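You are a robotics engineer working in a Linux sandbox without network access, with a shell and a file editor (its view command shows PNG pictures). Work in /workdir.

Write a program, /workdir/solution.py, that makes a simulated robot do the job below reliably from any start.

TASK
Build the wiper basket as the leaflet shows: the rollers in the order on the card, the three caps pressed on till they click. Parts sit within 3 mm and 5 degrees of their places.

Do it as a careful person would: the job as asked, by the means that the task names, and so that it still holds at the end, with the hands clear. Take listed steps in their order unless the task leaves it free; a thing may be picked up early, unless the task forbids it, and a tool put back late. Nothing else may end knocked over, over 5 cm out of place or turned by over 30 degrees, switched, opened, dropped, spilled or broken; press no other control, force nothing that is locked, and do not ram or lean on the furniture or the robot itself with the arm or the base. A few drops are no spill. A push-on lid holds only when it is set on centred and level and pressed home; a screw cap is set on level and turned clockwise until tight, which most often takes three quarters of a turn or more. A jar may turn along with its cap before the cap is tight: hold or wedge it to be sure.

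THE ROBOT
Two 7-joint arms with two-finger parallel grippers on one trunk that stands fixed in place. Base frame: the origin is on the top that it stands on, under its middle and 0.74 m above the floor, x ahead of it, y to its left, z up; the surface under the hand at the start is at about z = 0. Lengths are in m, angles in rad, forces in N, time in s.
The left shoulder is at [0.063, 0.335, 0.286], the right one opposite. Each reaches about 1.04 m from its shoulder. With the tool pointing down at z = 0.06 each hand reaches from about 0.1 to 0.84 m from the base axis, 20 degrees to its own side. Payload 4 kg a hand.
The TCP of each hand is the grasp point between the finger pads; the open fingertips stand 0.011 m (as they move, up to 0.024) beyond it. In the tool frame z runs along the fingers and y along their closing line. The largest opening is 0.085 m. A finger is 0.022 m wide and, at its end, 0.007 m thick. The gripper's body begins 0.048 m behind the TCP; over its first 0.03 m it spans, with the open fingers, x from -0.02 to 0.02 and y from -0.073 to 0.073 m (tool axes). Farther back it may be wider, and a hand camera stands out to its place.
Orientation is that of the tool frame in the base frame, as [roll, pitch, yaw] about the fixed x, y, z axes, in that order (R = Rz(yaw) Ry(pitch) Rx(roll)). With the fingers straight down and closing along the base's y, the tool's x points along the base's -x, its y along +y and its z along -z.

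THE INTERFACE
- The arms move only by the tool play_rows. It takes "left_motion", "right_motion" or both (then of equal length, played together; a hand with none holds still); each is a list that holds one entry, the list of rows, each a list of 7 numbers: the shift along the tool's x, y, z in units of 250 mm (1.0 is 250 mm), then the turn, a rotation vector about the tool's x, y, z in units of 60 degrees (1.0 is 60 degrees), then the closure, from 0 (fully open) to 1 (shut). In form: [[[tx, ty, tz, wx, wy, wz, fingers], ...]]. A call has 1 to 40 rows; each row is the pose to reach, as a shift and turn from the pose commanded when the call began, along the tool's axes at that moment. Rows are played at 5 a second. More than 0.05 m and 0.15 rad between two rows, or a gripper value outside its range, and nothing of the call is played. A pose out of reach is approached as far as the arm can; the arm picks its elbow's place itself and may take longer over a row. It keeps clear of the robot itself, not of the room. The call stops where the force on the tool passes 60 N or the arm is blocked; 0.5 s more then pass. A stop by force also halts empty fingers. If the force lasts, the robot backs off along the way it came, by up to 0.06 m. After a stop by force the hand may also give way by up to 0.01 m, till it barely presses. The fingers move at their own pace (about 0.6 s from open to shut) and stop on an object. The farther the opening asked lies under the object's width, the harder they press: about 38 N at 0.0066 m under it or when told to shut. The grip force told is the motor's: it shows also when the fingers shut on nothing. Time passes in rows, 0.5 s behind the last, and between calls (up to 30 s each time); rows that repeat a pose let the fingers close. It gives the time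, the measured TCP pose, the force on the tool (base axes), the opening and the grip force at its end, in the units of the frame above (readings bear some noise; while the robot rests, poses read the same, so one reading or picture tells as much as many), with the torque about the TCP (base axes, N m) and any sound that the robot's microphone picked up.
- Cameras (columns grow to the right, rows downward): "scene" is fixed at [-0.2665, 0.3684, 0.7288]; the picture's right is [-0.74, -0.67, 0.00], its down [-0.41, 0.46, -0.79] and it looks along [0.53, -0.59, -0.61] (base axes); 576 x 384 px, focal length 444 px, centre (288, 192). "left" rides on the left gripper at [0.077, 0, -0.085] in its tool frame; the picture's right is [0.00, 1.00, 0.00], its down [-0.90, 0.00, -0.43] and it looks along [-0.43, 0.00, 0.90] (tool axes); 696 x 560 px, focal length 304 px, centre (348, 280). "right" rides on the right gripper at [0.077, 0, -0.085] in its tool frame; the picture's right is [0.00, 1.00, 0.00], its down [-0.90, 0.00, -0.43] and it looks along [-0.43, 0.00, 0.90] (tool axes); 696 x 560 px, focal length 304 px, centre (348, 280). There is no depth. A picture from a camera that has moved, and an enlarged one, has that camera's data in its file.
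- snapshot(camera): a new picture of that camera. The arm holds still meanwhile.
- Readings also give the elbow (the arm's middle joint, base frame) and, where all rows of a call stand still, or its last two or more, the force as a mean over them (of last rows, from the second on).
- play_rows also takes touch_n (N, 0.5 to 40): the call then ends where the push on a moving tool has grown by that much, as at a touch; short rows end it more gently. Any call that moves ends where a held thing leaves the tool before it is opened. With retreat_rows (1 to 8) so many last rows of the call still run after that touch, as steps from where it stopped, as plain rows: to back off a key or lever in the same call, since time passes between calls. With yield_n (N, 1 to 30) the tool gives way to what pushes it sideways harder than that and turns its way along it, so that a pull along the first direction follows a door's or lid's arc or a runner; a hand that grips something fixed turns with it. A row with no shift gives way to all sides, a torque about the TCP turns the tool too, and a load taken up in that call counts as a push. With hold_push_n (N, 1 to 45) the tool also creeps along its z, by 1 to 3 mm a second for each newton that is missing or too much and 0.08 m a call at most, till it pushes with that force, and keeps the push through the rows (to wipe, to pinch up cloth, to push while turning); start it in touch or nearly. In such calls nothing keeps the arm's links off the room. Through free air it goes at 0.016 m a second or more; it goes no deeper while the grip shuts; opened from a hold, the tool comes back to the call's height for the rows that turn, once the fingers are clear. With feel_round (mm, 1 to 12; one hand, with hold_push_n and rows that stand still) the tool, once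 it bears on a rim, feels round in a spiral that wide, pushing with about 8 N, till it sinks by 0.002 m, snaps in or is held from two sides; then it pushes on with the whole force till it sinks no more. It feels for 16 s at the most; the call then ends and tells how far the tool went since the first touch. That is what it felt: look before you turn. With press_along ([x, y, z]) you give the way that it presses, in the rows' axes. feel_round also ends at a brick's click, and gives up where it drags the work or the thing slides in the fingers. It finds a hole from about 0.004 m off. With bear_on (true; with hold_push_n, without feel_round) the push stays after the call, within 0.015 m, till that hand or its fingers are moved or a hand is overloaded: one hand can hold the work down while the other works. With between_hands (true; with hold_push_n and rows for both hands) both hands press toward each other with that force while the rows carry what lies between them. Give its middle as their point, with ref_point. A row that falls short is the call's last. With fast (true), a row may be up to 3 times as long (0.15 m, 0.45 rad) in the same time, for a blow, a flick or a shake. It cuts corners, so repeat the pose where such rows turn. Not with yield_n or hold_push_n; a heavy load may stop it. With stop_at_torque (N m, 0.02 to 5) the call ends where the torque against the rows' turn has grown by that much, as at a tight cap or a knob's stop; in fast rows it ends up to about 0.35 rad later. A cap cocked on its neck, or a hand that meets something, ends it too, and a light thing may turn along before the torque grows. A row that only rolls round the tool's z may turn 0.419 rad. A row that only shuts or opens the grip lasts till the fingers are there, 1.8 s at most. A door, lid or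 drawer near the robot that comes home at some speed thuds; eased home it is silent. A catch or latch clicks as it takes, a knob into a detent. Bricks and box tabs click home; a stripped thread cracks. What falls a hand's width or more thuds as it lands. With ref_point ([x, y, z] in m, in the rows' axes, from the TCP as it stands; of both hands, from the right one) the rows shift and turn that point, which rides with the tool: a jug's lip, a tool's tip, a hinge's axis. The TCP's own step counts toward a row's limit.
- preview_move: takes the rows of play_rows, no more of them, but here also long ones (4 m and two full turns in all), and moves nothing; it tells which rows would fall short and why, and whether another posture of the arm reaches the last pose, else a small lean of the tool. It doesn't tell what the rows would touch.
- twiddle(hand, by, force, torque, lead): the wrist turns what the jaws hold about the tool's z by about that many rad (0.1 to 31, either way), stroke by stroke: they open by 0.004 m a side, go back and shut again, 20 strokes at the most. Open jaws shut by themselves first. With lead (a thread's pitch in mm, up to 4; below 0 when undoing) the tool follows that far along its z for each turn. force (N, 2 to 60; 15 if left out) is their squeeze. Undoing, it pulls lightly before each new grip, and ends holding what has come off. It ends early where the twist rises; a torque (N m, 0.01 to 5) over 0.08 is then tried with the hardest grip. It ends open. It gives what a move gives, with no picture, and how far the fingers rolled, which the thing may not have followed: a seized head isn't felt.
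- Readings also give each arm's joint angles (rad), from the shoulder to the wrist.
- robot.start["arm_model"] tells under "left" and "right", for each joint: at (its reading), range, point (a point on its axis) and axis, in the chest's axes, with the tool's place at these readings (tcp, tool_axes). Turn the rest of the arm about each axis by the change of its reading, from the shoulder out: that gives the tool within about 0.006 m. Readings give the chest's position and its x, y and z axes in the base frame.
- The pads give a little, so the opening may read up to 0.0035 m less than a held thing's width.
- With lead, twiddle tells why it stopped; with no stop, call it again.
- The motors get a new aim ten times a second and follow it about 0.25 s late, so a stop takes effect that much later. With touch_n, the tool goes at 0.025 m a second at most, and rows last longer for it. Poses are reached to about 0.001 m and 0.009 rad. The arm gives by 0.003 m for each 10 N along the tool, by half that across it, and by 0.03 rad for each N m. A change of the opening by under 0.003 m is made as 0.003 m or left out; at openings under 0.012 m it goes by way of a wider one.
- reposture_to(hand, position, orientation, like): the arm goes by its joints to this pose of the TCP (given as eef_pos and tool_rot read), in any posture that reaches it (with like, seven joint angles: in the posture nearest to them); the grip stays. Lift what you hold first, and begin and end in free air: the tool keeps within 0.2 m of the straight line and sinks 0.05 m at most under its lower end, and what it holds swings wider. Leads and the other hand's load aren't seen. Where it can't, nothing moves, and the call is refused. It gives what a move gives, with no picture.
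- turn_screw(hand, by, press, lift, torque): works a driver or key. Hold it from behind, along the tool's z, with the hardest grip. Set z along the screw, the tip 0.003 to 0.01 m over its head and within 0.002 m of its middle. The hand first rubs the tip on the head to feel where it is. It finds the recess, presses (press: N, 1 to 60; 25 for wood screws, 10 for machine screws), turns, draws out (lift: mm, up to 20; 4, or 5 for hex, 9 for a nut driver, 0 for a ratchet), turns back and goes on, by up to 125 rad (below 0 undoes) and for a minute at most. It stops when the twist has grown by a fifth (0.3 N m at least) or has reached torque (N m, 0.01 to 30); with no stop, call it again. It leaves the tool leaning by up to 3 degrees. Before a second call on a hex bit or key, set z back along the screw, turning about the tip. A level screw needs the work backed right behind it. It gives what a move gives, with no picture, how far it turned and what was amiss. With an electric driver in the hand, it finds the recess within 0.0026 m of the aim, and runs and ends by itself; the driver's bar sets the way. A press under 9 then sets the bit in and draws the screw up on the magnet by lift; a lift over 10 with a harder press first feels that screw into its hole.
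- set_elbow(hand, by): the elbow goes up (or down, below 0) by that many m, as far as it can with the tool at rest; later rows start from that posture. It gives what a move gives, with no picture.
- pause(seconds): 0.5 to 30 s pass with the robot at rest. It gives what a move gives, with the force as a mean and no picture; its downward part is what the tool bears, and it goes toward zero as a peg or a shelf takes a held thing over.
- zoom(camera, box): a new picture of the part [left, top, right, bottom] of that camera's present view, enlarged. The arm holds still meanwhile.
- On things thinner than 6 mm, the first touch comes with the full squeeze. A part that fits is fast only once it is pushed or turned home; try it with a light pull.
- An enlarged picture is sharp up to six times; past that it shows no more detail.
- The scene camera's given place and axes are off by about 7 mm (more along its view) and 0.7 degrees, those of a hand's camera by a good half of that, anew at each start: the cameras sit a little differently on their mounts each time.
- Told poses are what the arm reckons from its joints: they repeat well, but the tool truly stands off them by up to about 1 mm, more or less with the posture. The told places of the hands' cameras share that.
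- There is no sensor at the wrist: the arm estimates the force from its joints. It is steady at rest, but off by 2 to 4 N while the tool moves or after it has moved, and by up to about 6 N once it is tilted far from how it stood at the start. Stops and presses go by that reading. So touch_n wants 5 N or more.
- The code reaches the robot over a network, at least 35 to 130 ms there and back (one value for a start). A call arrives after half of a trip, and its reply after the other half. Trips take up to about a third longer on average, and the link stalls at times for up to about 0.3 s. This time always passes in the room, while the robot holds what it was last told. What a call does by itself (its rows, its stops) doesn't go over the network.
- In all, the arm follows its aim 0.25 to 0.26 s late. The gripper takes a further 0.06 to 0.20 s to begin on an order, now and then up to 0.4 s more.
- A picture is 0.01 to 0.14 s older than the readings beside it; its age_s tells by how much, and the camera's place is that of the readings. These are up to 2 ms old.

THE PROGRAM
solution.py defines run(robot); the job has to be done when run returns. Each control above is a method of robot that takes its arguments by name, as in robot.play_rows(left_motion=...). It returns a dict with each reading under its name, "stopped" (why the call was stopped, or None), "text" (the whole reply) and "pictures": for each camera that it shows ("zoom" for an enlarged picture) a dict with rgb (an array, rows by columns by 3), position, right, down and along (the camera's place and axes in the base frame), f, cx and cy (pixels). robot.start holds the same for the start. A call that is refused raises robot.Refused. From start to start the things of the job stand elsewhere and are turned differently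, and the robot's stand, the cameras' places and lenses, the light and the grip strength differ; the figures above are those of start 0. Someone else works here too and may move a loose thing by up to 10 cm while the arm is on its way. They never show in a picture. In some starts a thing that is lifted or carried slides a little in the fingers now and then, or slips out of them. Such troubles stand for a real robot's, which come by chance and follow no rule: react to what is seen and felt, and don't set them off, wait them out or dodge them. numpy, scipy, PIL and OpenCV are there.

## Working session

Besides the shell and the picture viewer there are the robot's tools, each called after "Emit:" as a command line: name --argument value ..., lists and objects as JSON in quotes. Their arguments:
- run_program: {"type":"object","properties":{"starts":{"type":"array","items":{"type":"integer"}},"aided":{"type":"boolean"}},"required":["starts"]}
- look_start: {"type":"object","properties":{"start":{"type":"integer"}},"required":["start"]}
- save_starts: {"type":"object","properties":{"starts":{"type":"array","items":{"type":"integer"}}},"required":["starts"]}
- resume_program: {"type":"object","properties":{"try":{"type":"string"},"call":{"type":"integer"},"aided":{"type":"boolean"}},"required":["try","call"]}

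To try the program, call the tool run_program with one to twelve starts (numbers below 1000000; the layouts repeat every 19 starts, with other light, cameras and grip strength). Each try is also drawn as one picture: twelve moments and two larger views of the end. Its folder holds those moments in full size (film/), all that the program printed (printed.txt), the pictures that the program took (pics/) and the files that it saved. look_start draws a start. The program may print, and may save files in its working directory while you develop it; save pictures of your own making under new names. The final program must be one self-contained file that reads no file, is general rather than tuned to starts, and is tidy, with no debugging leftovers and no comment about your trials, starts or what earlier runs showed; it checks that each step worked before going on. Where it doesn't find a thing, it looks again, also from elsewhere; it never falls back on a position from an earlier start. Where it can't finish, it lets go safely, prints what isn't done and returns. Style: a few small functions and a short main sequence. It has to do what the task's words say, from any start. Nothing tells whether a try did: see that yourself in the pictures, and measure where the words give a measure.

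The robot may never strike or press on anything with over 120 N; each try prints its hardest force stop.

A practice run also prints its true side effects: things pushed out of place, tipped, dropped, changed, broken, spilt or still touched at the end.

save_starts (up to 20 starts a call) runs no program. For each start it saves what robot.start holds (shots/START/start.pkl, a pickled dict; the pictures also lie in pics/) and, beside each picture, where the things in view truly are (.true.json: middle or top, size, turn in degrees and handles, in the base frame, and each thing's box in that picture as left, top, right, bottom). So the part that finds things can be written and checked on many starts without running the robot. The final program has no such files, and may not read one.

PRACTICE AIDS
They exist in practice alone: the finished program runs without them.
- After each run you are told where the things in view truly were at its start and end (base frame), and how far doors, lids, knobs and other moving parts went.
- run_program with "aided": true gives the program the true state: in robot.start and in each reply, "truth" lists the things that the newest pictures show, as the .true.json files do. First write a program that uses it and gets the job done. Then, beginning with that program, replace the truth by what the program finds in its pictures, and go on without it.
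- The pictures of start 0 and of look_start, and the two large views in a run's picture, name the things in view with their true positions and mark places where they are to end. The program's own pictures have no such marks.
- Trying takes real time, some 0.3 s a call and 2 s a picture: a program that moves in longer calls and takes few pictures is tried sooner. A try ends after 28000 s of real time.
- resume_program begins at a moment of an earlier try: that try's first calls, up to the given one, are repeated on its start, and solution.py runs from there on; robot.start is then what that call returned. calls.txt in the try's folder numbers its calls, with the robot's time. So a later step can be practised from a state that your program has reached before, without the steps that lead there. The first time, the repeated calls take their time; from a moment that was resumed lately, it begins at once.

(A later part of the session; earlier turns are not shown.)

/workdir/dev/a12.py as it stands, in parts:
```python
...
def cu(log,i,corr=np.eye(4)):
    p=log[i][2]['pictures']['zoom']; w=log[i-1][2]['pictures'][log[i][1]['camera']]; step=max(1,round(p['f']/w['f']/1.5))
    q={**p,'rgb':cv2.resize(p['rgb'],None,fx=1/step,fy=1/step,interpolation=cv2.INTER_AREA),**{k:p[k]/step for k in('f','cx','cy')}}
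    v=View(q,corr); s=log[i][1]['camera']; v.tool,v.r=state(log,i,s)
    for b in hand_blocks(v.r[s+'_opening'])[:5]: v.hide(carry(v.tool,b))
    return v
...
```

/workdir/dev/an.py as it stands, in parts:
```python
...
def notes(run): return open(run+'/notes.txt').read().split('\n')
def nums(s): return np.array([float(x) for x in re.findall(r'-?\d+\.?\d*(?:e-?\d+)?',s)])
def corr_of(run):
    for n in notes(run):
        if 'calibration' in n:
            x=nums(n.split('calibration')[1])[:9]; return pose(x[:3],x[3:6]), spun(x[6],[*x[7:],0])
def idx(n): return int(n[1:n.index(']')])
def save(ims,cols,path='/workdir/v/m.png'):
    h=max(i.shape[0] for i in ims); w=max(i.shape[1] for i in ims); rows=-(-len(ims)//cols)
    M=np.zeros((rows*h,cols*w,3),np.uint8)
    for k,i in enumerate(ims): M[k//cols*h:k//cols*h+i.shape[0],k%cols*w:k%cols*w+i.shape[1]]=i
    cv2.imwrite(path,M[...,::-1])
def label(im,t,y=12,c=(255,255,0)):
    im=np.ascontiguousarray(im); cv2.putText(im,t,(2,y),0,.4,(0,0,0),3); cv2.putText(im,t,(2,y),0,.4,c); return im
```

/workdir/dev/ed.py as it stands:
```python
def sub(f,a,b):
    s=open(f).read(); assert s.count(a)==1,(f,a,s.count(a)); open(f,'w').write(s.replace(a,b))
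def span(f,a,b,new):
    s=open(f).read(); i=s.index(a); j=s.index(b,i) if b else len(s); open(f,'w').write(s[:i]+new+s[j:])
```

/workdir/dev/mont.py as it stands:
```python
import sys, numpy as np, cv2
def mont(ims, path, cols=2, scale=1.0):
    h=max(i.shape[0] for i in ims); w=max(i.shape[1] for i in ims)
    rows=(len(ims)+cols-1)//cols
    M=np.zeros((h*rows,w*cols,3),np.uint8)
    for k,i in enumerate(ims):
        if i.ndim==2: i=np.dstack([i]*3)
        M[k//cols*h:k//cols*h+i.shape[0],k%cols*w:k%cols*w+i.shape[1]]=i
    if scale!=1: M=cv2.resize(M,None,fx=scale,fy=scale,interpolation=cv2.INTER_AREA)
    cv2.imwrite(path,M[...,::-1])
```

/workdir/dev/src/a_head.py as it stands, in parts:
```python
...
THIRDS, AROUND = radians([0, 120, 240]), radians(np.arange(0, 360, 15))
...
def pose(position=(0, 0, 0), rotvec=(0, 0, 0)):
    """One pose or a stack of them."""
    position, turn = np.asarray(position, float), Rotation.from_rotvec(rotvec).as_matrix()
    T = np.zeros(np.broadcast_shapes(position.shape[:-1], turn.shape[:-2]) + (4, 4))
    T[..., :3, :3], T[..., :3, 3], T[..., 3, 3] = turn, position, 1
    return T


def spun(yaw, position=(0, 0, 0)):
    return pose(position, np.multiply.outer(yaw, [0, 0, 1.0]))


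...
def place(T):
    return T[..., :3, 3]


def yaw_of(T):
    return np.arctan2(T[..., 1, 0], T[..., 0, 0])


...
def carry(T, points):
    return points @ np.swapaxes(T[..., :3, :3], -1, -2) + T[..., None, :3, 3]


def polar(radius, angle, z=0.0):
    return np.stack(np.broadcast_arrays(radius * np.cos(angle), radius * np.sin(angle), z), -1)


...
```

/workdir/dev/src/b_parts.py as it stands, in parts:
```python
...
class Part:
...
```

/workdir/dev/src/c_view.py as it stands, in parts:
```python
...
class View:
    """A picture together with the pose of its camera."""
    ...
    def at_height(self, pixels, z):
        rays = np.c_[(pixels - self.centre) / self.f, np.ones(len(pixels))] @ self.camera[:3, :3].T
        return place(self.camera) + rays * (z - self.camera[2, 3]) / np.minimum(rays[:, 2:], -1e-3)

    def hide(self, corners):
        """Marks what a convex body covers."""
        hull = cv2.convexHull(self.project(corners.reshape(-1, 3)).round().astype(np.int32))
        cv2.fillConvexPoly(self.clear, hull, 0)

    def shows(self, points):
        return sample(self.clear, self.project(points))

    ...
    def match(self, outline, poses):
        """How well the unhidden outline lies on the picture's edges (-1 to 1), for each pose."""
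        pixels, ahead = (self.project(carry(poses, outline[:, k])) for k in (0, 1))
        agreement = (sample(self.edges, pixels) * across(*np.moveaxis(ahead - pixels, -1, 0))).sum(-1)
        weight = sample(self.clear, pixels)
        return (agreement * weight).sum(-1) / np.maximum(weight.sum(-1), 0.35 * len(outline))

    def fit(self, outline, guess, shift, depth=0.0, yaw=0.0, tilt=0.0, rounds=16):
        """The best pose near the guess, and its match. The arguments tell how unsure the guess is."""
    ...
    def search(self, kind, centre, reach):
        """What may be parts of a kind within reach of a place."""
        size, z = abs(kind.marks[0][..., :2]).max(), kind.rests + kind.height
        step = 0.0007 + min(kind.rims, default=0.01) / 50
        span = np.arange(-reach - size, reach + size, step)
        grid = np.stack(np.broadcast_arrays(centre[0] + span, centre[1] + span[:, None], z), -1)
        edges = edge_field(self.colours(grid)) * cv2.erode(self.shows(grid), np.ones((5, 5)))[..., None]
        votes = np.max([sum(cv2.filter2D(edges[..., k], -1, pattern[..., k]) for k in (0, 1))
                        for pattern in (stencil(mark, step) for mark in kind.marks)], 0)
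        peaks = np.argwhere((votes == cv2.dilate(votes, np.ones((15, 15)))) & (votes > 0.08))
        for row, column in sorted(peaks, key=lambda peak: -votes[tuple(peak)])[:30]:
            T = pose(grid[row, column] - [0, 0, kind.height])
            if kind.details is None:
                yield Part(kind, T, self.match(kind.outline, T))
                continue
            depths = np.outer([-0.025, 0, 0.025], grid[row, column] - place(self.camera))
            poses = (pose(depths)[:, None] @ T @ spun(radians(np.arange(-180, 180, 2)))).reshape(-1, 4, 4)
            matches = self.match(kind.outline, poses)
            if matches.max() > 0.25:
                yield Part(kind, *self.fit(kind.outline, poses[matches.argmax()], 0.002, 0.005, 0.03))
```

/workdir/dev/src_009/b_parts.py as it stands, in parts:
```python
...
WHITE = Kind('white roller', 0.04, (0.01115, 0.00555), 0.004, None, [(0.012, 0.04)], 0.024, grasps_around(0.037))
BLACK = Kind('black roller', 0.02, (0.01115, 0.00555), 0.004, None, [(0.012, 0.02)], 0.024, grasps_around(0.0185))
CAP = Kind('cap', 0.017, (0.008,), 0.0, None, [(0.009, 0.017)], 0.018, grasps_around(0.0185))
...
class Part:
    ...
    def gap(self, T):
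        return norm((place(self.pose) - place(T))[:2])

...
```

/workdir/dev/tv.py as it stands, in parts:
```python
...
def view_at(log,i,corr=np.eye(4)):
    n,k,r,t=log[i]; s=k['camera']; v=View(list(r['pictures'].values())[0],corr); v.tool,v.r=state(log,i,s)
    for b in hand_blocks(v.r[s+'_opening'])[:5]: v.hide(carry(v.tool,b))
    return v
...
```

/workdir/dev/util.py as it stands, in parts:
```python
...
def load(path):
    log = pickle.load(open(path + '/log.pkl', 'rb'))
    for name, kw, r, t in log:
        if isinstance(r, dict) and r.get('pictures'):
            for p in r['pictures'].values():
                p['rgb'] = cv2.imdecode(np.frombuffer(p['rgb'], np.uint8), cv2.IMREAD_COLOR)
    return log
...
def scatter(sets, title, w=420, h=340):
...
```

```bash
cd /workdir/dev; cat wrap.py drop.py fl.py an.py a12.py ed.py; cat tv.py; cat build.sh; ls ../runs | tail -30
```

```text
import pickle as _pk, time as _tm, traceback as _tb
class _Log:
    def __init__(s, robot):
        s._r, s.start, s.Refused, s.log = robot, robot.start, robot.Refused, []
        s.log.append(('start', {}, s._strip(robot.start), 0))
    def _strip(s, r):
        r = dict(r)
        if r.get('pictures'):
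            r['pictures'] = {k: {**p, 'rgb': cv2.imencode('.png', p['rgb'])[1].tobytes()} for k, p in r['pictures'].items()}
        return r
    def __getattr__(s, name):
        def call(**kw):
            t = _tm.time()
            try: r = getattr(s._r, name)(**kw)
            except s.Refused as e:
                s.log.append((name, kw, str(e), _tm.time() - t)); note('refused', name, e); raise
            s.log.append((name, kw, s._strip(r), _tm.time() - t))
            if (r.get('stopped') and 'as much as was asked' not in r['stopped']) or r.get('heard'): note('  EVENT', name, r.get('t'), r.get('heard', ''), str(r.get('stopped'))[:100])
            return r
        return call
_run = run
def run(robot):
    global _ROBOT
    _ROBOT = r = _Log(robot); t = _tm.time()
    try: _run(r)
    except Exception as e: note(_tb.format_exc()); print('EXC', repr(e)[:100])
    _pk.dump(r.log, open('log.pkl', 'wb'))
    open('notes.txt', 'w').write('\n'.join(_NOTES) + '\n')
    print('troubles', sum('TROUBLE' in n for n in _NOTES), 'real', round(_tm.time() - t), 'in calls', round(sum(l[3] for l in r.log)), 'pics', sum(l[0] in ('snapshot', 'zoom') for l in r.log))
_NOTES = []
def note(*a):
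    _NOTES.append(' '.join(map(str, [f'[{len(_ROBOT.log) - 1}]', *[np.round(x, 4) if isinstance(x, (np.ndarray, float, np.floating)) else x for x in a]])))
np.set_printoptions(suppress=True, linewidth=200)

def run(robot):
    arms, bench = [Arm(robot, side) for side in ('left', 'right')], Bench()
    bench.base = find_base(arms, bench)
    arm, idle = sorted(arms, key=lambda arm: norm(arm.chain.foot - place(bench.base)))
    idle.park()
    rods = calibrate(arm, bench)
    for aside in (0.27, 0, -0.3):
        survey(arm, bench, (-0.08, aside), radians(np.arange(-30, 31, 15)))
    order = read_card(arm, bench)
    rng = np.random.default_rng(int(1e4 * abs(arm.correction[0, 3])))
    for n, kind in enumerate([WHITE, BLACK, CAP, WHITE, BLACK, CAP, RING, SPIDER, CAP]):
        try:
            hold = pick(arm, bench, kind)
            note('zoomheld'); arm.close_up(place(arm.tool @ hold), 0.04)
            if n < 3 or n == 6:
                arm.move(raised(arm.commanded, rng.uniform(0.08, 0.17)))
            else:
                arm.rise()
                shift = (place(bench.base) - place(arm.tool)) * [1, 1, 0]
                arm.move(pose(shift * max(0, 1 - 0.14 / norm(shift)) * rng.uniform(0.3, 1)) @ arm.commanded)
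            spot = place(arm.tool @ hold) * [1, 1, 0]
            arm.closure = 0.0
            arm.play(pose(rng.normal(size=3) * [0.02, 0.02, 0]) @ raised(arm.commanded, 0.02))
            note('dropped', kind.name, spot)
            arm.rise()
            robot.pause(seconds=2)
            look(arm, bench, spot, 13, 0.4)
            note('after'); arm.close_up(spot, 0.12)
        except Trouble as t:
            note('TROUBLE', t); arm.grip(FULL_OPENING); arm.rise()
    things = {}
    for aside in (0.27, 0, -0.3):
        look(arm, bench, place(bench.base) + [-0.08, aside, 0], 13, 0.46, radians(np.arange(-30, 31, 15)))
        note('final')
        for t in robot.log[-1][2].get('truth') or []:
            things[tuple(t['centre']) if 'centre' in t else t['name']] = t
    for t in things.values():
        if t.get('tilt', 0) > 10 and ('roller' in t['name'] or 'cap' in t['name']):
            with suppress(Trouble):
                go_above(arm, bench, arm.above(spun(AROUND, t['centre']) @ leaning(radians(45))))
                arm.close_up(np.array(t['centre']), 0.05)
                note('hover', t['name'], t['centre'], t['yaw'], t['tilt'])
from a12 import *
FK=[WHITE.fallen[0],BLACK.fallen[0],CAP.fallen[1],UPENDED_CAP]
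def tk(t):
    k=WHITE if 'white roller' in t['name'] else BLACK if 'black roller' in t['name'] else CAP if 'retaining cap' in t['name'] else None
    if k is None: return None
    return k if t['tilt']<45 else k.fallen[-1] if t['tilt']<135 or k is not CAP else UPENDED_CAP
def build(run):
    log=load(run); N=notes(run); corr,base=corr_of(run); out=[]; miss=[]
    sheets=next(nums(n.split('card')[1])[0] for n in N[::-1] if ' card ' in n)-0.016
    for n in N:
        if not n or not any(w in n for w in (' after',' final',' hover ')): continue
        i=idx(n)
        for j,mode in ([(i,'wide'),(i+2,'zoom')] if 'after' in n else [(i,'wide')] if 'final' in n else [(i,'hover')]):
            v=view_at(log,j,corr) if mode=='wide' else cu(log,j,corr); T=[t for t in log[j][2]['truth']+(log[j-1][2].get('truth') or []) if 'centre' in t]
            for t in T:
                k=tk(t)
                if k in (WHITE,BLACK,CAP): v.hide(carry(pose(np.array(t['centre'])-[0,0,k.height/2]),np.r_[polar(k.width/2-.001,AROUND,0.004),polar(k.width/2-.001,AROUND,k.height)]))
            v.hide(carry(base,np.r_[polar(.057,AROUND,.02),polar(.057,AROUND,.17)]))
            c=v.at_height(np.array([v.clear.shape[::-1]])/2,0)[0]; reach={'wide':.3,'zoom':.12,'hover':.03}[mode]
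            for kind in FK:
                hit=[]
                for p in v.search(kind,c,reach):
                    if p.match<.25 or p.pose[0,3]>sheets+.03 or p.gap(base)<.06 or p.gap(base)>.6: continue
                    d,t=min(((norm(np.array(t['centre'][:2])-place(p.pose)[:2]),t) for t in T),key=lambda x:x[0])
                    lab='true' if d<.008 and tk(t) is kind else 'false'
                    if lab=='true': hit.append(t['centre'])
                    out.append(dict(s=run[-2:],i=j,mode=mode,kind=kind.name,lab=lab,match=p.match,pose=p.pose,t=t,d=d,view=None,im=crop(v,place(p.pose)+[0,0,.012],int(v.f*.03/norm(place(p.pose)-place(v.camera))),90),**extra(v,p)))
                for t in T:
                    if tk(t) is kind and t['centre'] not in hit and abs(np.array(t['centre'])-c)[:2].max()<reach and v.shows(np.array([t['centre']]*2)).min()>.5:
                        hit.append(t['centre']); out.append(dict(s=run[-2:],i=j,mode=mode,kind=kind.name,lab='missed',match=0,t=t,im=crop(v,t['centre'],int(v.f*.03/norm(t['centre']-place(v.camera))),90)))
    return out
def extra(v,p):
    k=p.kind
    if k.rims: return dict(cols=np.array([v.colours(carry(p.pose,polar(r,AROUND,k.height))) for r in (.002,.0068,.017)]))
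    half=k.details[:,0,0].max(); g=np.stack(np.meshgrid(np.linspace(-.8,.8,9)*half,np.linspace(-.7,.7,5)*k.height),-1).reshape(-1,2)
    body=v.colours(carry(p.pose,np.c_[g,k.height+np.sqrt(k.height**2-g[:,1]**2)])); nr={'fallen white roller':49,'fallen black roller':21,'fallen cap':0}[k.name]; o=k.details
    return dict(body=body,ends=float(v.match(o[:26],p.pose)),ribs=float(v.match(o[26:26+nr],p.pose)) if nr else 0,sides=float(v.match(o[26+nr:],p.pose)),shown=float(v.shows(carry(p.pose,o[:,0])).mean()))
if __name__=='__main__':
    from multiprocessing import Pool
    cv2.setNumThreads(1)
    D=sum(Pool(2).map(build,sorted(glob.glob('../runs/010_start*'))),[])
    pickle.dump(D,open('fl.pkl','wb')); print(len(D))
from tv import *
import re
def notes(run): return open(run+'/notes.txt').read().split('\n')
def nums(s): return np.array([float(x) for x in re.findall(r'-?\d+\.?\d*(?:e-?\d+)?',s)])
def corr_of(run):
    for n in notes(run):
        if 'calibration' in n:
            x=nums(n.split('calibration')[1])[:9]; return pose(x[:3],x[3:6]), spun(x[6],[*x[7:],0])
def idx(n): return int(n[1:n.index(']')])
def save(ims,cols,path='/workdir/v/m.png'):
    h=max(i.shape[0] for i in ims); w=max(i.shape[1] for i in ims); rows=-(-len(ims)//cols)
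    M=np.zeros((rows*h,cols*w,3),np.uint8)
    for k,i in enumerate(ims): M[k//cols*h:k//cols*h+i.shape[0],k%cols*w:k%cols*w+i.shape[1]]=i
    cv2.imwrite(path,M[...,::-1])
def label(im,t,y=12,c=(255,255,0)):
    im=np.ascontiguousarray(im); cv2.putText(im,t,(2,y),0,.4,(0,0,0),3); cv2.putText(im,t,(2,y),0,.4,c); return im
from an import *
def cu(log,i,corr=np.eye(4)):
    p=log[i][2]['pictures']['zoom']; w=log[i-1][2]['pictures'][log[i][1]['camera']]; step=max(1,round(p['f']/w['f']/1.5))
    q={**p,'rgb':cv2.resize(p['rgb'],None,fx=1/step,fy=1/step,interpolation=cv2.INTER_AREA),**{k:p[k]/step for k in('f','cx','cy')}}
    v=View(q,corr); s=log[i][1]['camera']; v.tool,v.r=state(log,i,s)
    for b in hand_blocks(v.r[s+'_opening'])[:5]: v.hide(carry(v.tool,b))
    return v
if __name__=='__main__':
  ims=[]
  for run in sorted(glob.glob('../runs/010*')):
    log=load(run)
    for n in notes(run):
        if ' hover ' in n:
            v=cu(log,idx(n)); x=nums(n.split('[',2)[2]); ims.append(label(label(crop(v,x[:3],55,170),f'{run[-2:]}:{idx(n)} y{x[3]:.0f} t{x[4]:.0f}'),f'z{x[2]}',165))
  save(ims,8)
def sub(f,a,b):
    s=open(f).read(); assert s.count(a)==1,(f,a,s.count(a)); open(f,'w').write(s.replace(a,b))
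def span(f,a,b,new):
    s=open(f).read(); i=s.index(a); j=s.index(b,i) if b else len(s); open(f,'w').write(s[:i]+new+s[j:])
from util import *
exec(lib())
import time
np.set_printoptions(suppress=True, linewidth=200, precision=3)
names={'white roller':'long white roller','black roller':'short black roller','cap':'blue retaining cap','middle ring':'middle ring','spider':'drive spider'}
def views(run):
    log=load(run); out=[]; last={}
    for n,k,r,t in log:
        if isinstance(r,dict) and 'left_eef_pos' in r: last=r
        if n=='snapshot' and k['camera']!='scene':
            s=k['camera']; v=View(r['pictures'][s])
            T=pose(last[s+'_eef_pos'],Rotation.from_euler('xyz',last[s+'_tool_rot']).as_rotvec())
            for b in hand_blocks(last[s+'_opening'])[:5]: v.hide(carry(T,b))
            v.tool=T; out.append(v)
    return out
def draw(v,outline,T,im,c=(255,0,0),k=1):
    for p in v.project(carry(T,outline[:,0])): cv2.circle(im,tuple(np.round((p+0.5)*k-0.5).astype(int)),0 if k<2 else 1,c,-1)
if __name__=='__main__':
  for L in range(10):
    vs=views(f'../runs/006_start{19+L}'); row=[]
    for v in vs:
        t=time.time()
        f=v.search(BASE,[0.3,v.tool[1,3]],0.4,4)
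        f=sorted(f,key=lambda x:-x[1])
        if not f: row.append('none'); continue
        T,m=v.fit(BASE.outline,f[0][0],0.003,0.008,0.03,0.01)
        row.append('(%.3f %.3f %.3f y%4.0f m%.2f>%.2f n%.2f)'%(*place(T),np.degrees(yaw_of(T)),f[0][1],m,f[1][1] if len(f)>1 else 0))
    print(L,' '.join(row),'%.1f'%(time.time()-t))

def state(log,i,s):
    r=next(e[2] for e in log[i::-1] if isinstance(e[2],dict) and s+'_eef_pos' in e[2])
    return pose(r[s+'_eef_pos'],Rotation.from_euler('xyz',r[s+'_tool_rot']).as_rotvec()), r
def view_at(log,i,corr=np.eye(4)):
    n,k,r,t=log[i]; s=k['camera']; v=View(list(r['pictures'].values())[0],corr); v.tool,v.r=state(log,i,s)
    for b in hand_blocks(v.r[s+'_opening'])[:5]: v.hide(carry(v.tool,b))
    return v
def crop(v,point,half,size=300):
    c=v.project(np.array(point)); return cv2.resize(cv2.getRectSubPix(v.rgb,(2*half,2*half),tuple(map(float,c))),(size,size),interpolation=cv2.INTER_CUBIC).clip(0,255).astype(np.uint8)
#!/bin/sh
cd /workdir/dev && cat src/*.py wrap.py > ../solution.py && python3 -m py_compile ../solution.py && wc -l ../solution.py
008_start40
008_start41
008_start42
008_start43
008_start44
008_start45
008_start46
008_start47
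008_start48
008_start49
009_start50
009_start51
009_start52
009_start53
009_start54
009_start55
009_start56
009_start61
009_start63
009_start65
009_start67
009_start68
010_start38
010_start40
010_start44
010_start49
010_start52
010_start53
010_start61
010_start67
```

```bash
cd /workdir/dev; python3 - <<'E'
from ed import *
sub('fl.py',"d,t=min(((norm(np.array(t['centre'][:2])-place(p.pose)[:2]),t) for t in T),key=lambda x:x[0])","d,t=min(((norm(np.array(t['centre'][:2])-place(p.pose)[:2]),t) for t in T),key=lambda x:x[0],default=(1,None))")
E
cat util.py; cat > prof.py <<'E'
from a12 import *
run='../runs/010_start38'
log=load(run); N=notes(run); corr,base=corr_of(run)
import time
for n in N:
    if ' final' in n:
        v=view_at(log,idx(n),corr); c=v.at_height(np.array([v.clear.shape[::-1]])/2,0)[0]
        for k in [WHITE,WHITE.fallen[0],BLACK.fallen[0],CAP.fallen[1],UPENDED_CAP]:
            t=time.time(); r=list(v.search(k,c,.3)); print(k.name,len(r),'%.1f'%(time.time()-t), np.round(sorted([p.match for p in r])[::-1][:6],2))
        break
E
python3 prof.py
```

```text
import pickle, glob, cv2, numpy as np
from mont import mont
def load(path):
    log = pickle.load(open(path + '/log.pkl', 'rb'))
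    for name, kw, r, t in log:
        if isinstance(r, dict) and r.get('pictures'):
            for p in r['pictures'].values():
                p['rgb'] = cv2.imdecode(np.frombuffer(p['rgb'], np.uint8), cv2.IMREAD_COLOR)
    return log
import json
def pic(path):
    p = json.load(open(path + '.json')); p['rgb'] = cv2.imread(path + '.png')[..., ::-1].copy(); return p
def lib(*names):
    return ''.join(open(f).read() for f in sorted(glob.glob('/workdir/dev/src/*.py')) if not names or f.split('/')[-1][0] in names)
def truth(layout):
    out = []
    for f in glob.glob(f'/workdir/shots/{layout}/pics/*.true.json'):
        for t in json.load(open(f))['things']:
            if not any(t['name'] == o['name'] and t['centre'] == o['centre'] for o in out): out.append(t)
    return out
def scatter(sets, title, w=420, h=340):
    im = np.full((h, w, 3), 255, np.uint8); P = np.concatenate([np.c_[x, y] for x, y, c in sets]); lo, hi = P.min(0), P.max(0)
    for t in np.linspace(0, 1, 6):
        v = lo + t * (hi - lo); x, y = int(45 + t * (w - 60)), int(h - 25 - t * (h - 50))
        cv2.line(im, (x, 25), (x, h - 25), (225,) * 3); cv2.line(im, (45, y), (w - 15, y), (225,) * 3)
        cv2.putText(im, '%.3g' % v[0], (x - 14, h - 8), 0, .38, (0, 0, 0)); cv2.putText(im, '%.3g' % v[1], (2, y + 4), 0, .38, (0, 0, 0))
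    for x, y, c in sets:
        for p in (np.c_[x, y] - lo) / (hi - lo): cv2.circle(im, (int(45 + p[0] * (w - 60)), int(h - 25 - p[1] * (h - 50))), 2, c, -1)
    cv2.putText(im, title, (50, 15), 0, .5, (0, 0, 0)); return im
white roller 30 0.4 [0.7  0.67 0.67 0.61 0.53 0.5 ]
fallen white roller 4 1.9 [0.34 0.31 0.28 0.27]
fallen black roller 3 1.4 [0.37 0.31 0.3 ]
fallen cap 30 3.1 [0.45 0.44 0.44 0.43 0.43 0.42]
upended cap 30 0.2 [0.57 0.52 0.52 0.52 0.51 0.5 ]
```

```bash
cd /workdir/dev; time python3 fl.py; python3 - <<'E'
from a12 import *
from collections import Counter
D=pickle.load(open('fl.pkl','rb'))
for k,v in sorted(Counter((d['kind'],d['mode'],d['lab']) for d in D).items()): print(k,v)
E
```

```text
multiprocessing.pool.RemoteTraceback: 
"""
Traceback (most recent call last):
  File "/workdir/dev/fl.py", line 14, in build
    v=view_at(log,j,corr) if mode=='wide' else cu(log,j,corr); T=[t for t in log[j][2]['truth']+(log[j-1][2].get('truth') or []) if 'centre' in t]
      ~~~~~~~^^^^^^^^^^^^
  File "/workdir/dev/tv.py", line 34, in view_at
    n,k,r,t=log[i]; s=k['camera']; v=View(list(r['pictures'].values())[0],corr); v.tool,v.r=state(log,i,s)
                      ~^^^^^^^^^^
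KeyError: 'camera'
"""

The above exception was the direct cause of the following exception:

Traceback (most recent call last):
  File "/workdir/dev/fl.py", line 41, in <module>
    D=sum(Pool(2).map(build,sorted(glob.glob('../runs/010_start*'))),[])
          ~~~~~~~~~~~^^^^^^^^^^^^^^^^^^^^^^^^^^^^^^^^^^^^^^^^^^^^^^^
KeyError: 'camera'

real	6m38.025s
user	12m15.215s
sys	0m2.134s
Traceback (most recent call last):
  File "<stdin>", line 3, in <module>
FileNotFoundError: [Errno 2] No such file or directory: 'fl.pkl'
```

```bash
cd /workdir/dev; python3 - <<'E'
from ed import *
sub('fl.py',"if not n or not any(w in n for w in (' after',' final',' hover ')): continue","if not n.startswith('[') or n.split()[1] not in ('after','final','hover'): continue")
sub('fl.py',"log=load(run); N=notes(run); corr,base=corr_of(run); out=[]; miss=[]","""try: return build1(run)
    except Exception as e:
        import traceback; traceback.print_exc(); return []
def build1(run):
    log=load(run); N=notes(run); corr,base=corr_of(run); out=[]; miss=[]""")
E
grep -h -E "after|final|hover" ../runs/010*/notes.txt | awk '{print $2}' | sort | uniq -c
nohup python3 fl.py > fl.out 2>&1 &
```

```text
      1 TROUBLE
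     63 after
     24 final
     26 hover
```

```bash
cd /workdir/dev; while pgrep -f fl.py >/dev/null; do sleep 5; done; cat fl.out; python3 - <<'E'
from a12 import *
from collections import Counter
D=pickle.load(open('fl.pkl','rb'))
for k,v in sorted(Counter((d['kind'],d['mode'],d['lab']) for d in D).items()): print(k,v)
E
```

```text
5350
('fallen black roller', 'hover', 'false') 42
('fallen black roller', 'hover', 'true') 6
('fallen black roller', 'wide', 'false') 355
('fallen black roller', 'wide', 'missed') 14
('fallen black roller', 'wide', 'true') 16
('fallen black roller', 'zoom', 'false') 193
('fallen black roller', 'zoom', 'missed') 3
('fallen black roller', 'zoom', 'true') 7
('fallen cap', 'hover', 'false') 84
('fallen cap', 'hover', 'true') 6
('fallen cap', 'wide', 'false') 1632
('fallen cap', 'wide', 'missed') 7
('fallen cap', 'wide', 'true') 15
('fallen cap', 'zoom', 'false') 815
('fallen cap', 'zoom', 'missed') 1
('fallen cap', 'zoom', 'true') 8
('fallen white roller', 'hover', 'false') 20
('fallen white roller', 'hover', 'missed') 3
('fallen white roller', 'hover', 'true') 12
('fallen white roller', 'wide', 'false') 128
('fallen white roller', 'wide', 'missed') 41
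('fallen white roller', 'wide', 'true') 8
('fallen white roller', 'zoom', 'false') 99
('fallen white roller', 'zoom', 'missed') 3
('fallen white roller', 'zoom', 'true') 16
('upended cap', 'hover', 'false') 18
('upended cap', 'hover', 'true') 2
('upended cap', 'wide', 'false') 1348
('upended cap', 'wide', 'true') 9
('upended cap', 'zoom', 'false') 436
('upended cap', 'zoom', 'true') 3
```

```bash
cd /workdir/dev; cat > fl2.py <<'E'
from a12 import *
D=pickle.load(open('fl.pkl','rb'))
ims=[]
for kind in ['fallen white roller','fallen black roller','fallen cap','upended cap']:
    for lab in ('true','missed'):
        S=[d for d in D if d['kind']==kind and d['lab']==lab and d['mode']!='hover']
        S=S[::max(1,len(S)//16+(len(S)%16>0))][:16]
        row=[label(label(d['im'],f"{d['mode'][0]}{d['s']} {d['match']:.2f}"),f"{lab[0]} t{d['t']['tilt']:.0f} z{1000*d['t']['centre'][2]:.0f}",86) for d in S]
        if row: ims+=row+[np.zeros((90,90,3),np.uint8)]*(16-len(row))
save(ims,16)
E
python3 fl2.py
```

```text
(no output)
```

View /workdir/v/m.png

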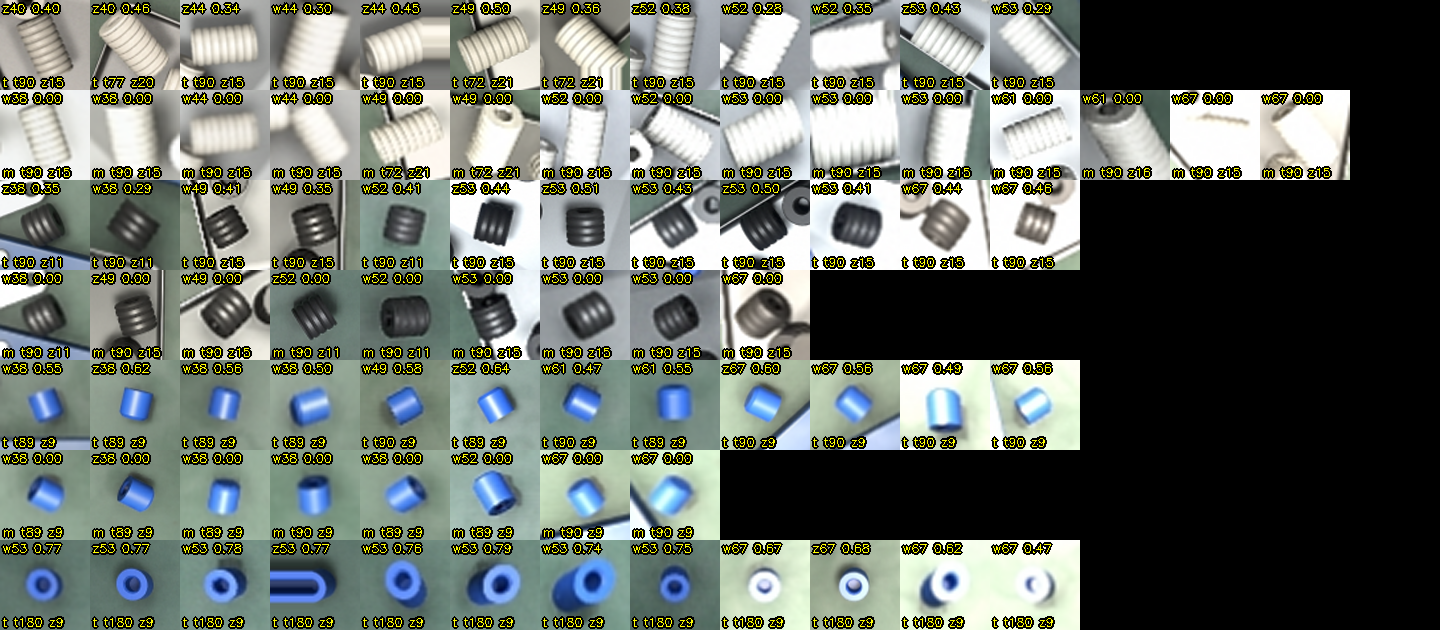

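```bash
cd /workdir/dev; cat > fl3.py <<'E'
from a12 import *
from util import scatter
D=[d for d in pickle.load(open('fl.pkl','rb')) if d['lab']!='missed' and d['mode']!='wide']
ims=[]
for kind in ['fallen white roller','fallen black roller','fallen cap']:
    S=[d for d in D if d['kind']==kind]
    for d in S:
        b=d['body']; d['lum']=np.median(b.mean(1)); d['blue']=np.percentile(b@[-1,0,1],20); d['even']=np.percentile(b.mean(1),15)/np.percentile(b.mean(1),85)
        m=np.median(b,0); d['green']=(2*m[1]-m[0]-m[2])/m[1]
    for x,y in ([('ribs','sides'),('match','ends'),('lum','even')] if 'cap' not in kind else [('ends','sides'),('match','blue'),('lum','even')]):
        ims.append(scatter([([d[x] for d in S if d['lab']==l],[d[y] for d in S if d['lab']==l],c) for l,c in (('false',(150,150,150)),('true',(255,0,0)))],f'{kind} {x} / {y}',400,290))
save(ims,3)
E
python3 fl3.py
```

```text
/workdir/dev/fl3.py:9: RuntimeWarning: invalid value encountered in scalar divide
  m=np.median(b,0); d['green']=(2*m[1]-m[0]-m[2])/m[1]
/workdir/dev/fl3.py:8: RuntimeWarning: invalid value encountered in scalar divide
  b=d['body']; d['lum']=np.median(b.mean(1)); d['blue']=np.percentile(b@[-1,0,1],20); d['even']=np.percentile(b.mean(1),15)/np.percentile(b.mean(1),85)
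Traceback (most recent call last):
  File "/workdir/dev/fl3.py", line 11, in <module>
    ims.append(scatter([([d[x] for d in S if d['lab']==l],[d[y] for d in S if d['lab']==l],c) for l,c in (('false',(150,150,150)),('true',(255,0,0)))],f'{kind} {x} / {y}',400,290))
               ~~~~~~~^^^^^^^^^^^^^^^^^^^^^^^^^^^^^^^^^^^^^^^^^^^^^^^^^^^^^^^^^^^^^^^^^^^^^^^^^^^^^^^^^^^^^^^^^^^^^^^^^^^^^^^^^^^^^^^^^^^^^^^^^^^^^^^^^^^^^^^^^^^^^^^^^^^^^^^^^^^^^
  File "/workdir/dev/util.py", line 28, in scatter
    for p in (np.c_[x, y] - lo) / (hi - lo): cv2.circle(im, (int(45 + p[0] * (w - 60)), int(h - 25 - p[1] * (h - 50))), 2, c, -1)
                                                                                        ~~~^^^^^^^^^^^^^^^^^^^^^^^^^^
ValueError: cannot convert float NaN to integer
```

View /workdir/v/m.png

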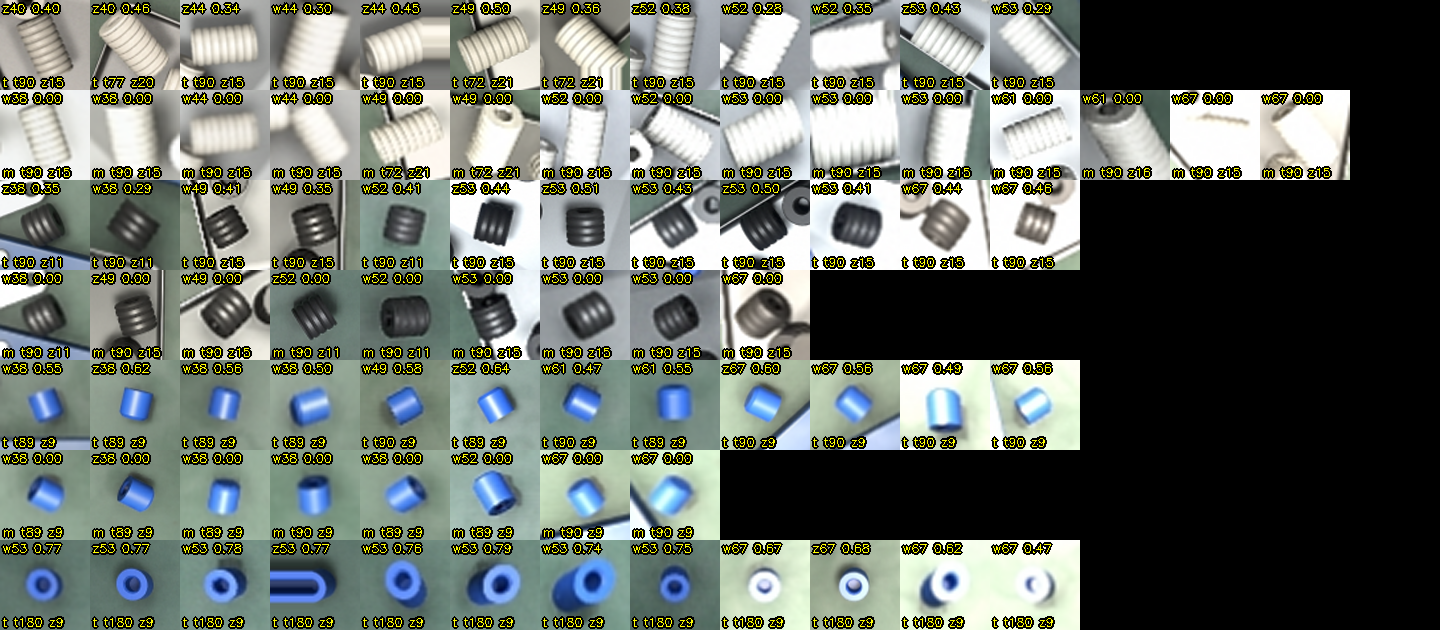

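```bash
cd /workdir/dev; sed -i "s/b=d\['body'\];/b=d['body']+1;/" fl3.py; python3 fl3.py
```

```text
(no output)
```

View /workdir/v/m.png

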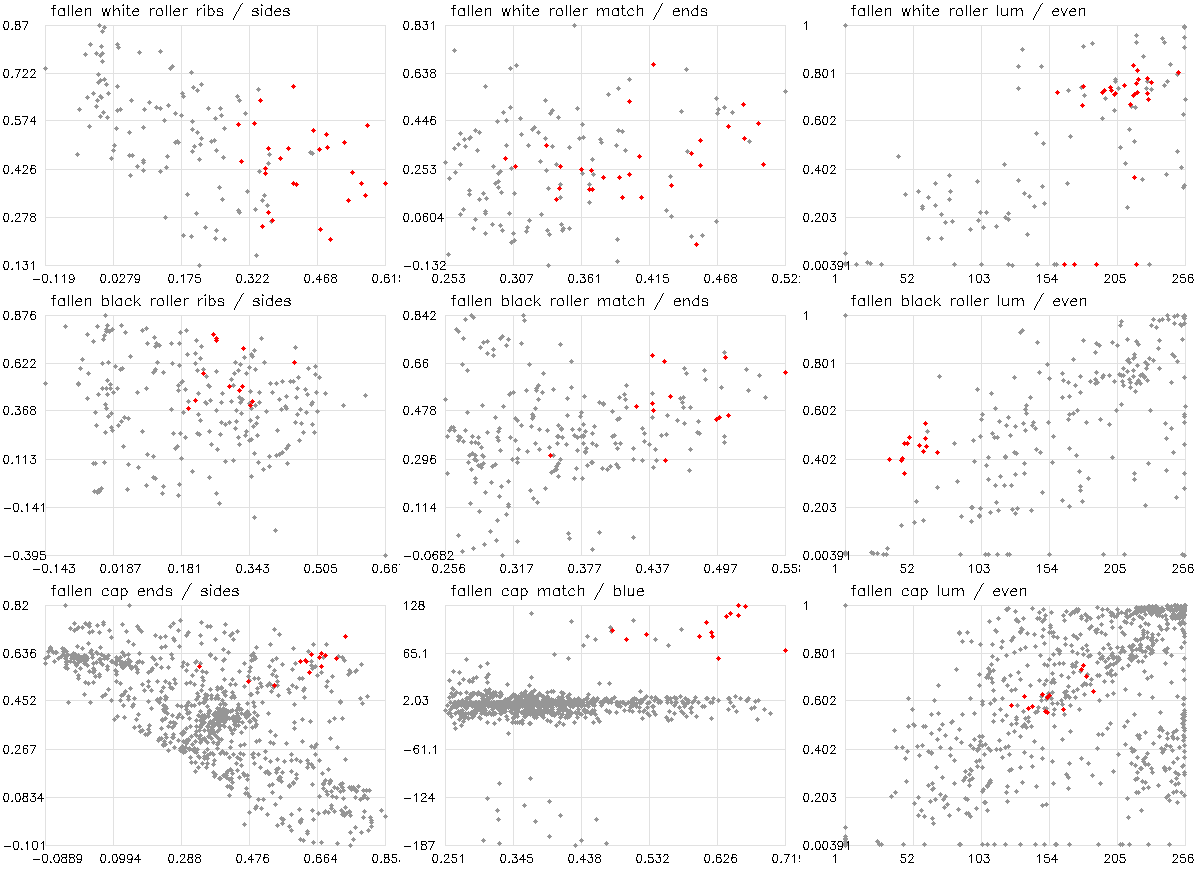

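```bash
cd /workdir/dev; cat > fl4.py <<'E'
from fl import *
def cases():
    out=[]
    for run in sorted(glob.glob('../runs/010_start*')):
        log=load(run); N=notes(run); corr,base=corr_of(run)
        sheets=next(nums(n.split('card')[1])[0] for n in N[::-1] if ' card ' in n)-0.016
        for n in N:
            if not n.startswith('[') or n.split()[1] not in ('after','hover'): continue
            i=idx(n); j,mode=(i+2,'zoom') if 'after' in n else (i,'hover')
            v=cu(log,j,corr); T={tuple(t['centre']):t for t in log[j][2]['truth']+(log[j-1][2].get('truth') or []) if 'centre' in t}
            out.append(dict(s=run[-2:],i=j,mode=mode,pic=dict(rgb=v.rgb.astype(np.uint8),camera=v.camera,f=v.f,centre=v.centre,clear=v.clear.astype(np.uint8)),T=list(T.values()),base=base,sheets=sheets))
    return out
def mk(c):
    v=View.__new__(View); v.__dict__.update(c['pic']); v.rgb=v.rgb.astype(np.float32); v.clear=v.clear.astype(np.float32); return v
if __name__=='__main__':
    pickle.dump(cases(),open('flc.pkl','wb'))
    for d in pickle.load(open('fl.pkl','rb')):
        if d['mode']!='wide' and d['lab']!='false' and d['kind']!='upended cap':
            t=d['t']
            if d['lab']=='missed': print(d['kind'][7:12],d['mode'],d['s'],d['i'],'MISSED',t['tilt']); continue
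            e=inv(d['pose'])@np.r_[t['centre'],1]
            if d['mode']=='hover': print(d['kind'][7:12],d['mode'],d['s'],d['i'],'m%.2f'%d['match'],(1000*e[:3]).round(1),'tilt',t['tilt'],'yaw %.0f %.0f'%(np.degrees(yaw_of(d['pose'])),t['yaw']))
E
python3 fl4.py
```

```text
white zoom 38 123 MISSED 90
cap zoom 38 164 MISSED 89
black hover 38 232 m0.43 [-3.5 -0.8 -8.4] tilt 90 yaw 66 -23
white hover 38 238 m0.49 [ 1.2  0.3 12.2] tilt 90 yaw -12 -101
cap hover 38 242 m0.64 [ 0.2  0.5 20.5] tilt 89 yaw -179 -178
cap hover 38 246 m0.65 [-0.3  0.5 15.6] tilt 90 yaw 106 16
white hover 44 197 m0.39 [ 0.9  1.  15.2] tilt 90 yaw 4 95
white hover 44 200 m0.39 [-0.7 -1.4  8.8] tilt 90 yaw -176 95
white hover 44 200 m0.37 [-5.1 -1.5 13.1] tilt 90 yaw -113 -24
black zoom 49 179 MISSED 90
black hover 49 210 m0.44 [ 0.   0.9 12.2] tilt 90 yaw -75 -166
white hover 49 214 m0.45 [ 2.3  0.1 36.9] tilt 72 yaw 109 -118
cap hover 49 217 m0.61 [ 0.4 -1.  17.2] tilt 90 yaw 43 43
black zoom 52 141 MISSED 90
black hover 52 221 m0.45 [-0.1  1.3 -0.6] tilt 90 yaw -42 -131
white hover 52 225 m0.34 [-1.4  0.9 12.5] tilt 90 yaw 90 172
white hover 52 228 m0.37 [ 6.1 -1.2  8.6] tilt 90 yaw -97 172
white hover 52 228 MISSED 90
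cap hover 52 234 m0.65 [-0.4  1.  10.5] tilt 89 yaw 75 165
black zoom 53 145 MISSED 90
white hover 53 230 m0.50 [ 2.2  0.3 11.3] tilt 90 yaw 10 101
white hover 53 230 m0.49 [2.3 1.2 4.7] tilt 90 yaw 24 -66
white hover 53 230 m0.34 [ 7.1 -1.   1.2] tilt 90 yaw -150 -66
black hover 53 236 m0.46 [-1.1 -1.   4.5] tilt 90 yaw 92 1
black hover 53 239 m0.50 [1.5 0.8 1.5] tilt 90 yaw -73 -162
white hover 53 243 m0.45 [-2.1 -1.3  6.1] tilt 90 yaw -169 101
white hover 53 243 MISSED 90
white zoom 61 122 MISSED 90
white hover 61 237 m0.33 [ 7.6  1.1 17.5] tilt 90 yaw -95 5
cap hover 61 242 m0.66 [-0.7  0.2  8.6] tilt 89 yaw 157 -113
white zoom 67 67 MISSED 90
black hover 67 227 m0.50 [-2.6 -1.  12.5] tilt 90 yaw 40 130
white hover 67 234 MISSED 90
cap hover 67 241 m0.72 [-1.5  0.6  7.3] tilt 90 yaw 109 -161
```

```bash
cd /workdir/dev; python3 - <<'E'
from ed import *
span('src/c_view.py',"            depths = np.outer(",None,'''            depth = 0.005 if kind.rims else 0.0
            depths = np.outer([-5 * depth, 0, 5 * depth], grid[row, column] - place(self.camera))
            poses = (pose(depths)[:, None] @ T @ spun(radians(np.arange(-180, 180, 2)))).reshape(-1, 4, 4)
            matches = self.match(kind.outline, poses)
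            if matches.max() > (0.25 if kind.rims else 0.15):
                yield Part(kind, *self.fit(kind.outline, poses[matches.argmax()], 0.0025, depth, 0.04))
''')
E
cat > fl5.py <<'E'
from fl4 import *
def one(c):
    v=mk(c); out=[]; base=c['base']
    v.hide(carry(base,np.r_[polar(.057,AROUND,.02),polar(.057,AROUND,.17)]))
    ce=v.at_height(np.array([v.clear.shape[::-1]])/2,0)[0]; reach={'zoom':.15,'hover':.05}[c['mode']]
    for kind in [WHITE,BLACK,CAP]+FK:
        hit=[]
        for p in v.search(kind,ce,reach):
            if p.match<.25 or p.pose[0,3]>c['sheets']+.03 or p.gap(base)<.085 or p.gap(base)>.6: continue
            d,t=min(((norm(np.array(t['centre'][:2])-place(p.pose)[:2]),t) for t in c['T']),key=lambda x:x[0],default=(1,None))
            lab='true' if d<.009 and tk(t) is kind else 'false'
            if lab=='true': hit.append(t['centre'])
            out.append(dict(c=c['k'],kind=kind.name,lab=lab,match=p.match,pose=p.pose,t=t,d=d,on=tk(t).name if t and tk(t) else t and t['name']))
        for t in c['T']:
            if tk(t) is kind and t['centre'] not in hit and v.shows(t['centre']+polar(.02,AROUND)).min()>.5:
                out.append(dict(c=c['k'],kind=kind.name,lab='missed',match=0,t=t))
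    return out
if __name__=='__main__':
    from multiprocessing import Pool
    cv2.setNumThreads(1); C=pickle.load(open('flc.pkl','rb'))
    for k,c in enumerate(C): c['k']=k
    D=sum(Pool(2).map(one,C,1),[]); pickle.dump(D,open('fl5.pkl','wb'))
    from collections import Counter
    for k,v in sorted(Counter((d['kind'],d['lab']) for d in D).items()): print(k,v)
E
time python3 fl5.py
```

```text
('black roller', 'false') 456
('black roller', 'true') 120
('cap', 'false') 846
('cap', 'true') 9
('fallen black roller', 'false') 497
('fallen black roller', 'true') 18
('fallen cap', 'false') 1300
('fallen cap', 'true') 16
('fallen white roller', 'false') 206
('fallen white roller', 'missed') 2
('fallen white roller', 'true') 34
('upended cap', 'false') 578
('upended cap', 'true') 5
('white roller', 'false') 501
('white roller', 'true') 79
real	3m56.188s
user	7m32.315s
sys	0m12.658s
```

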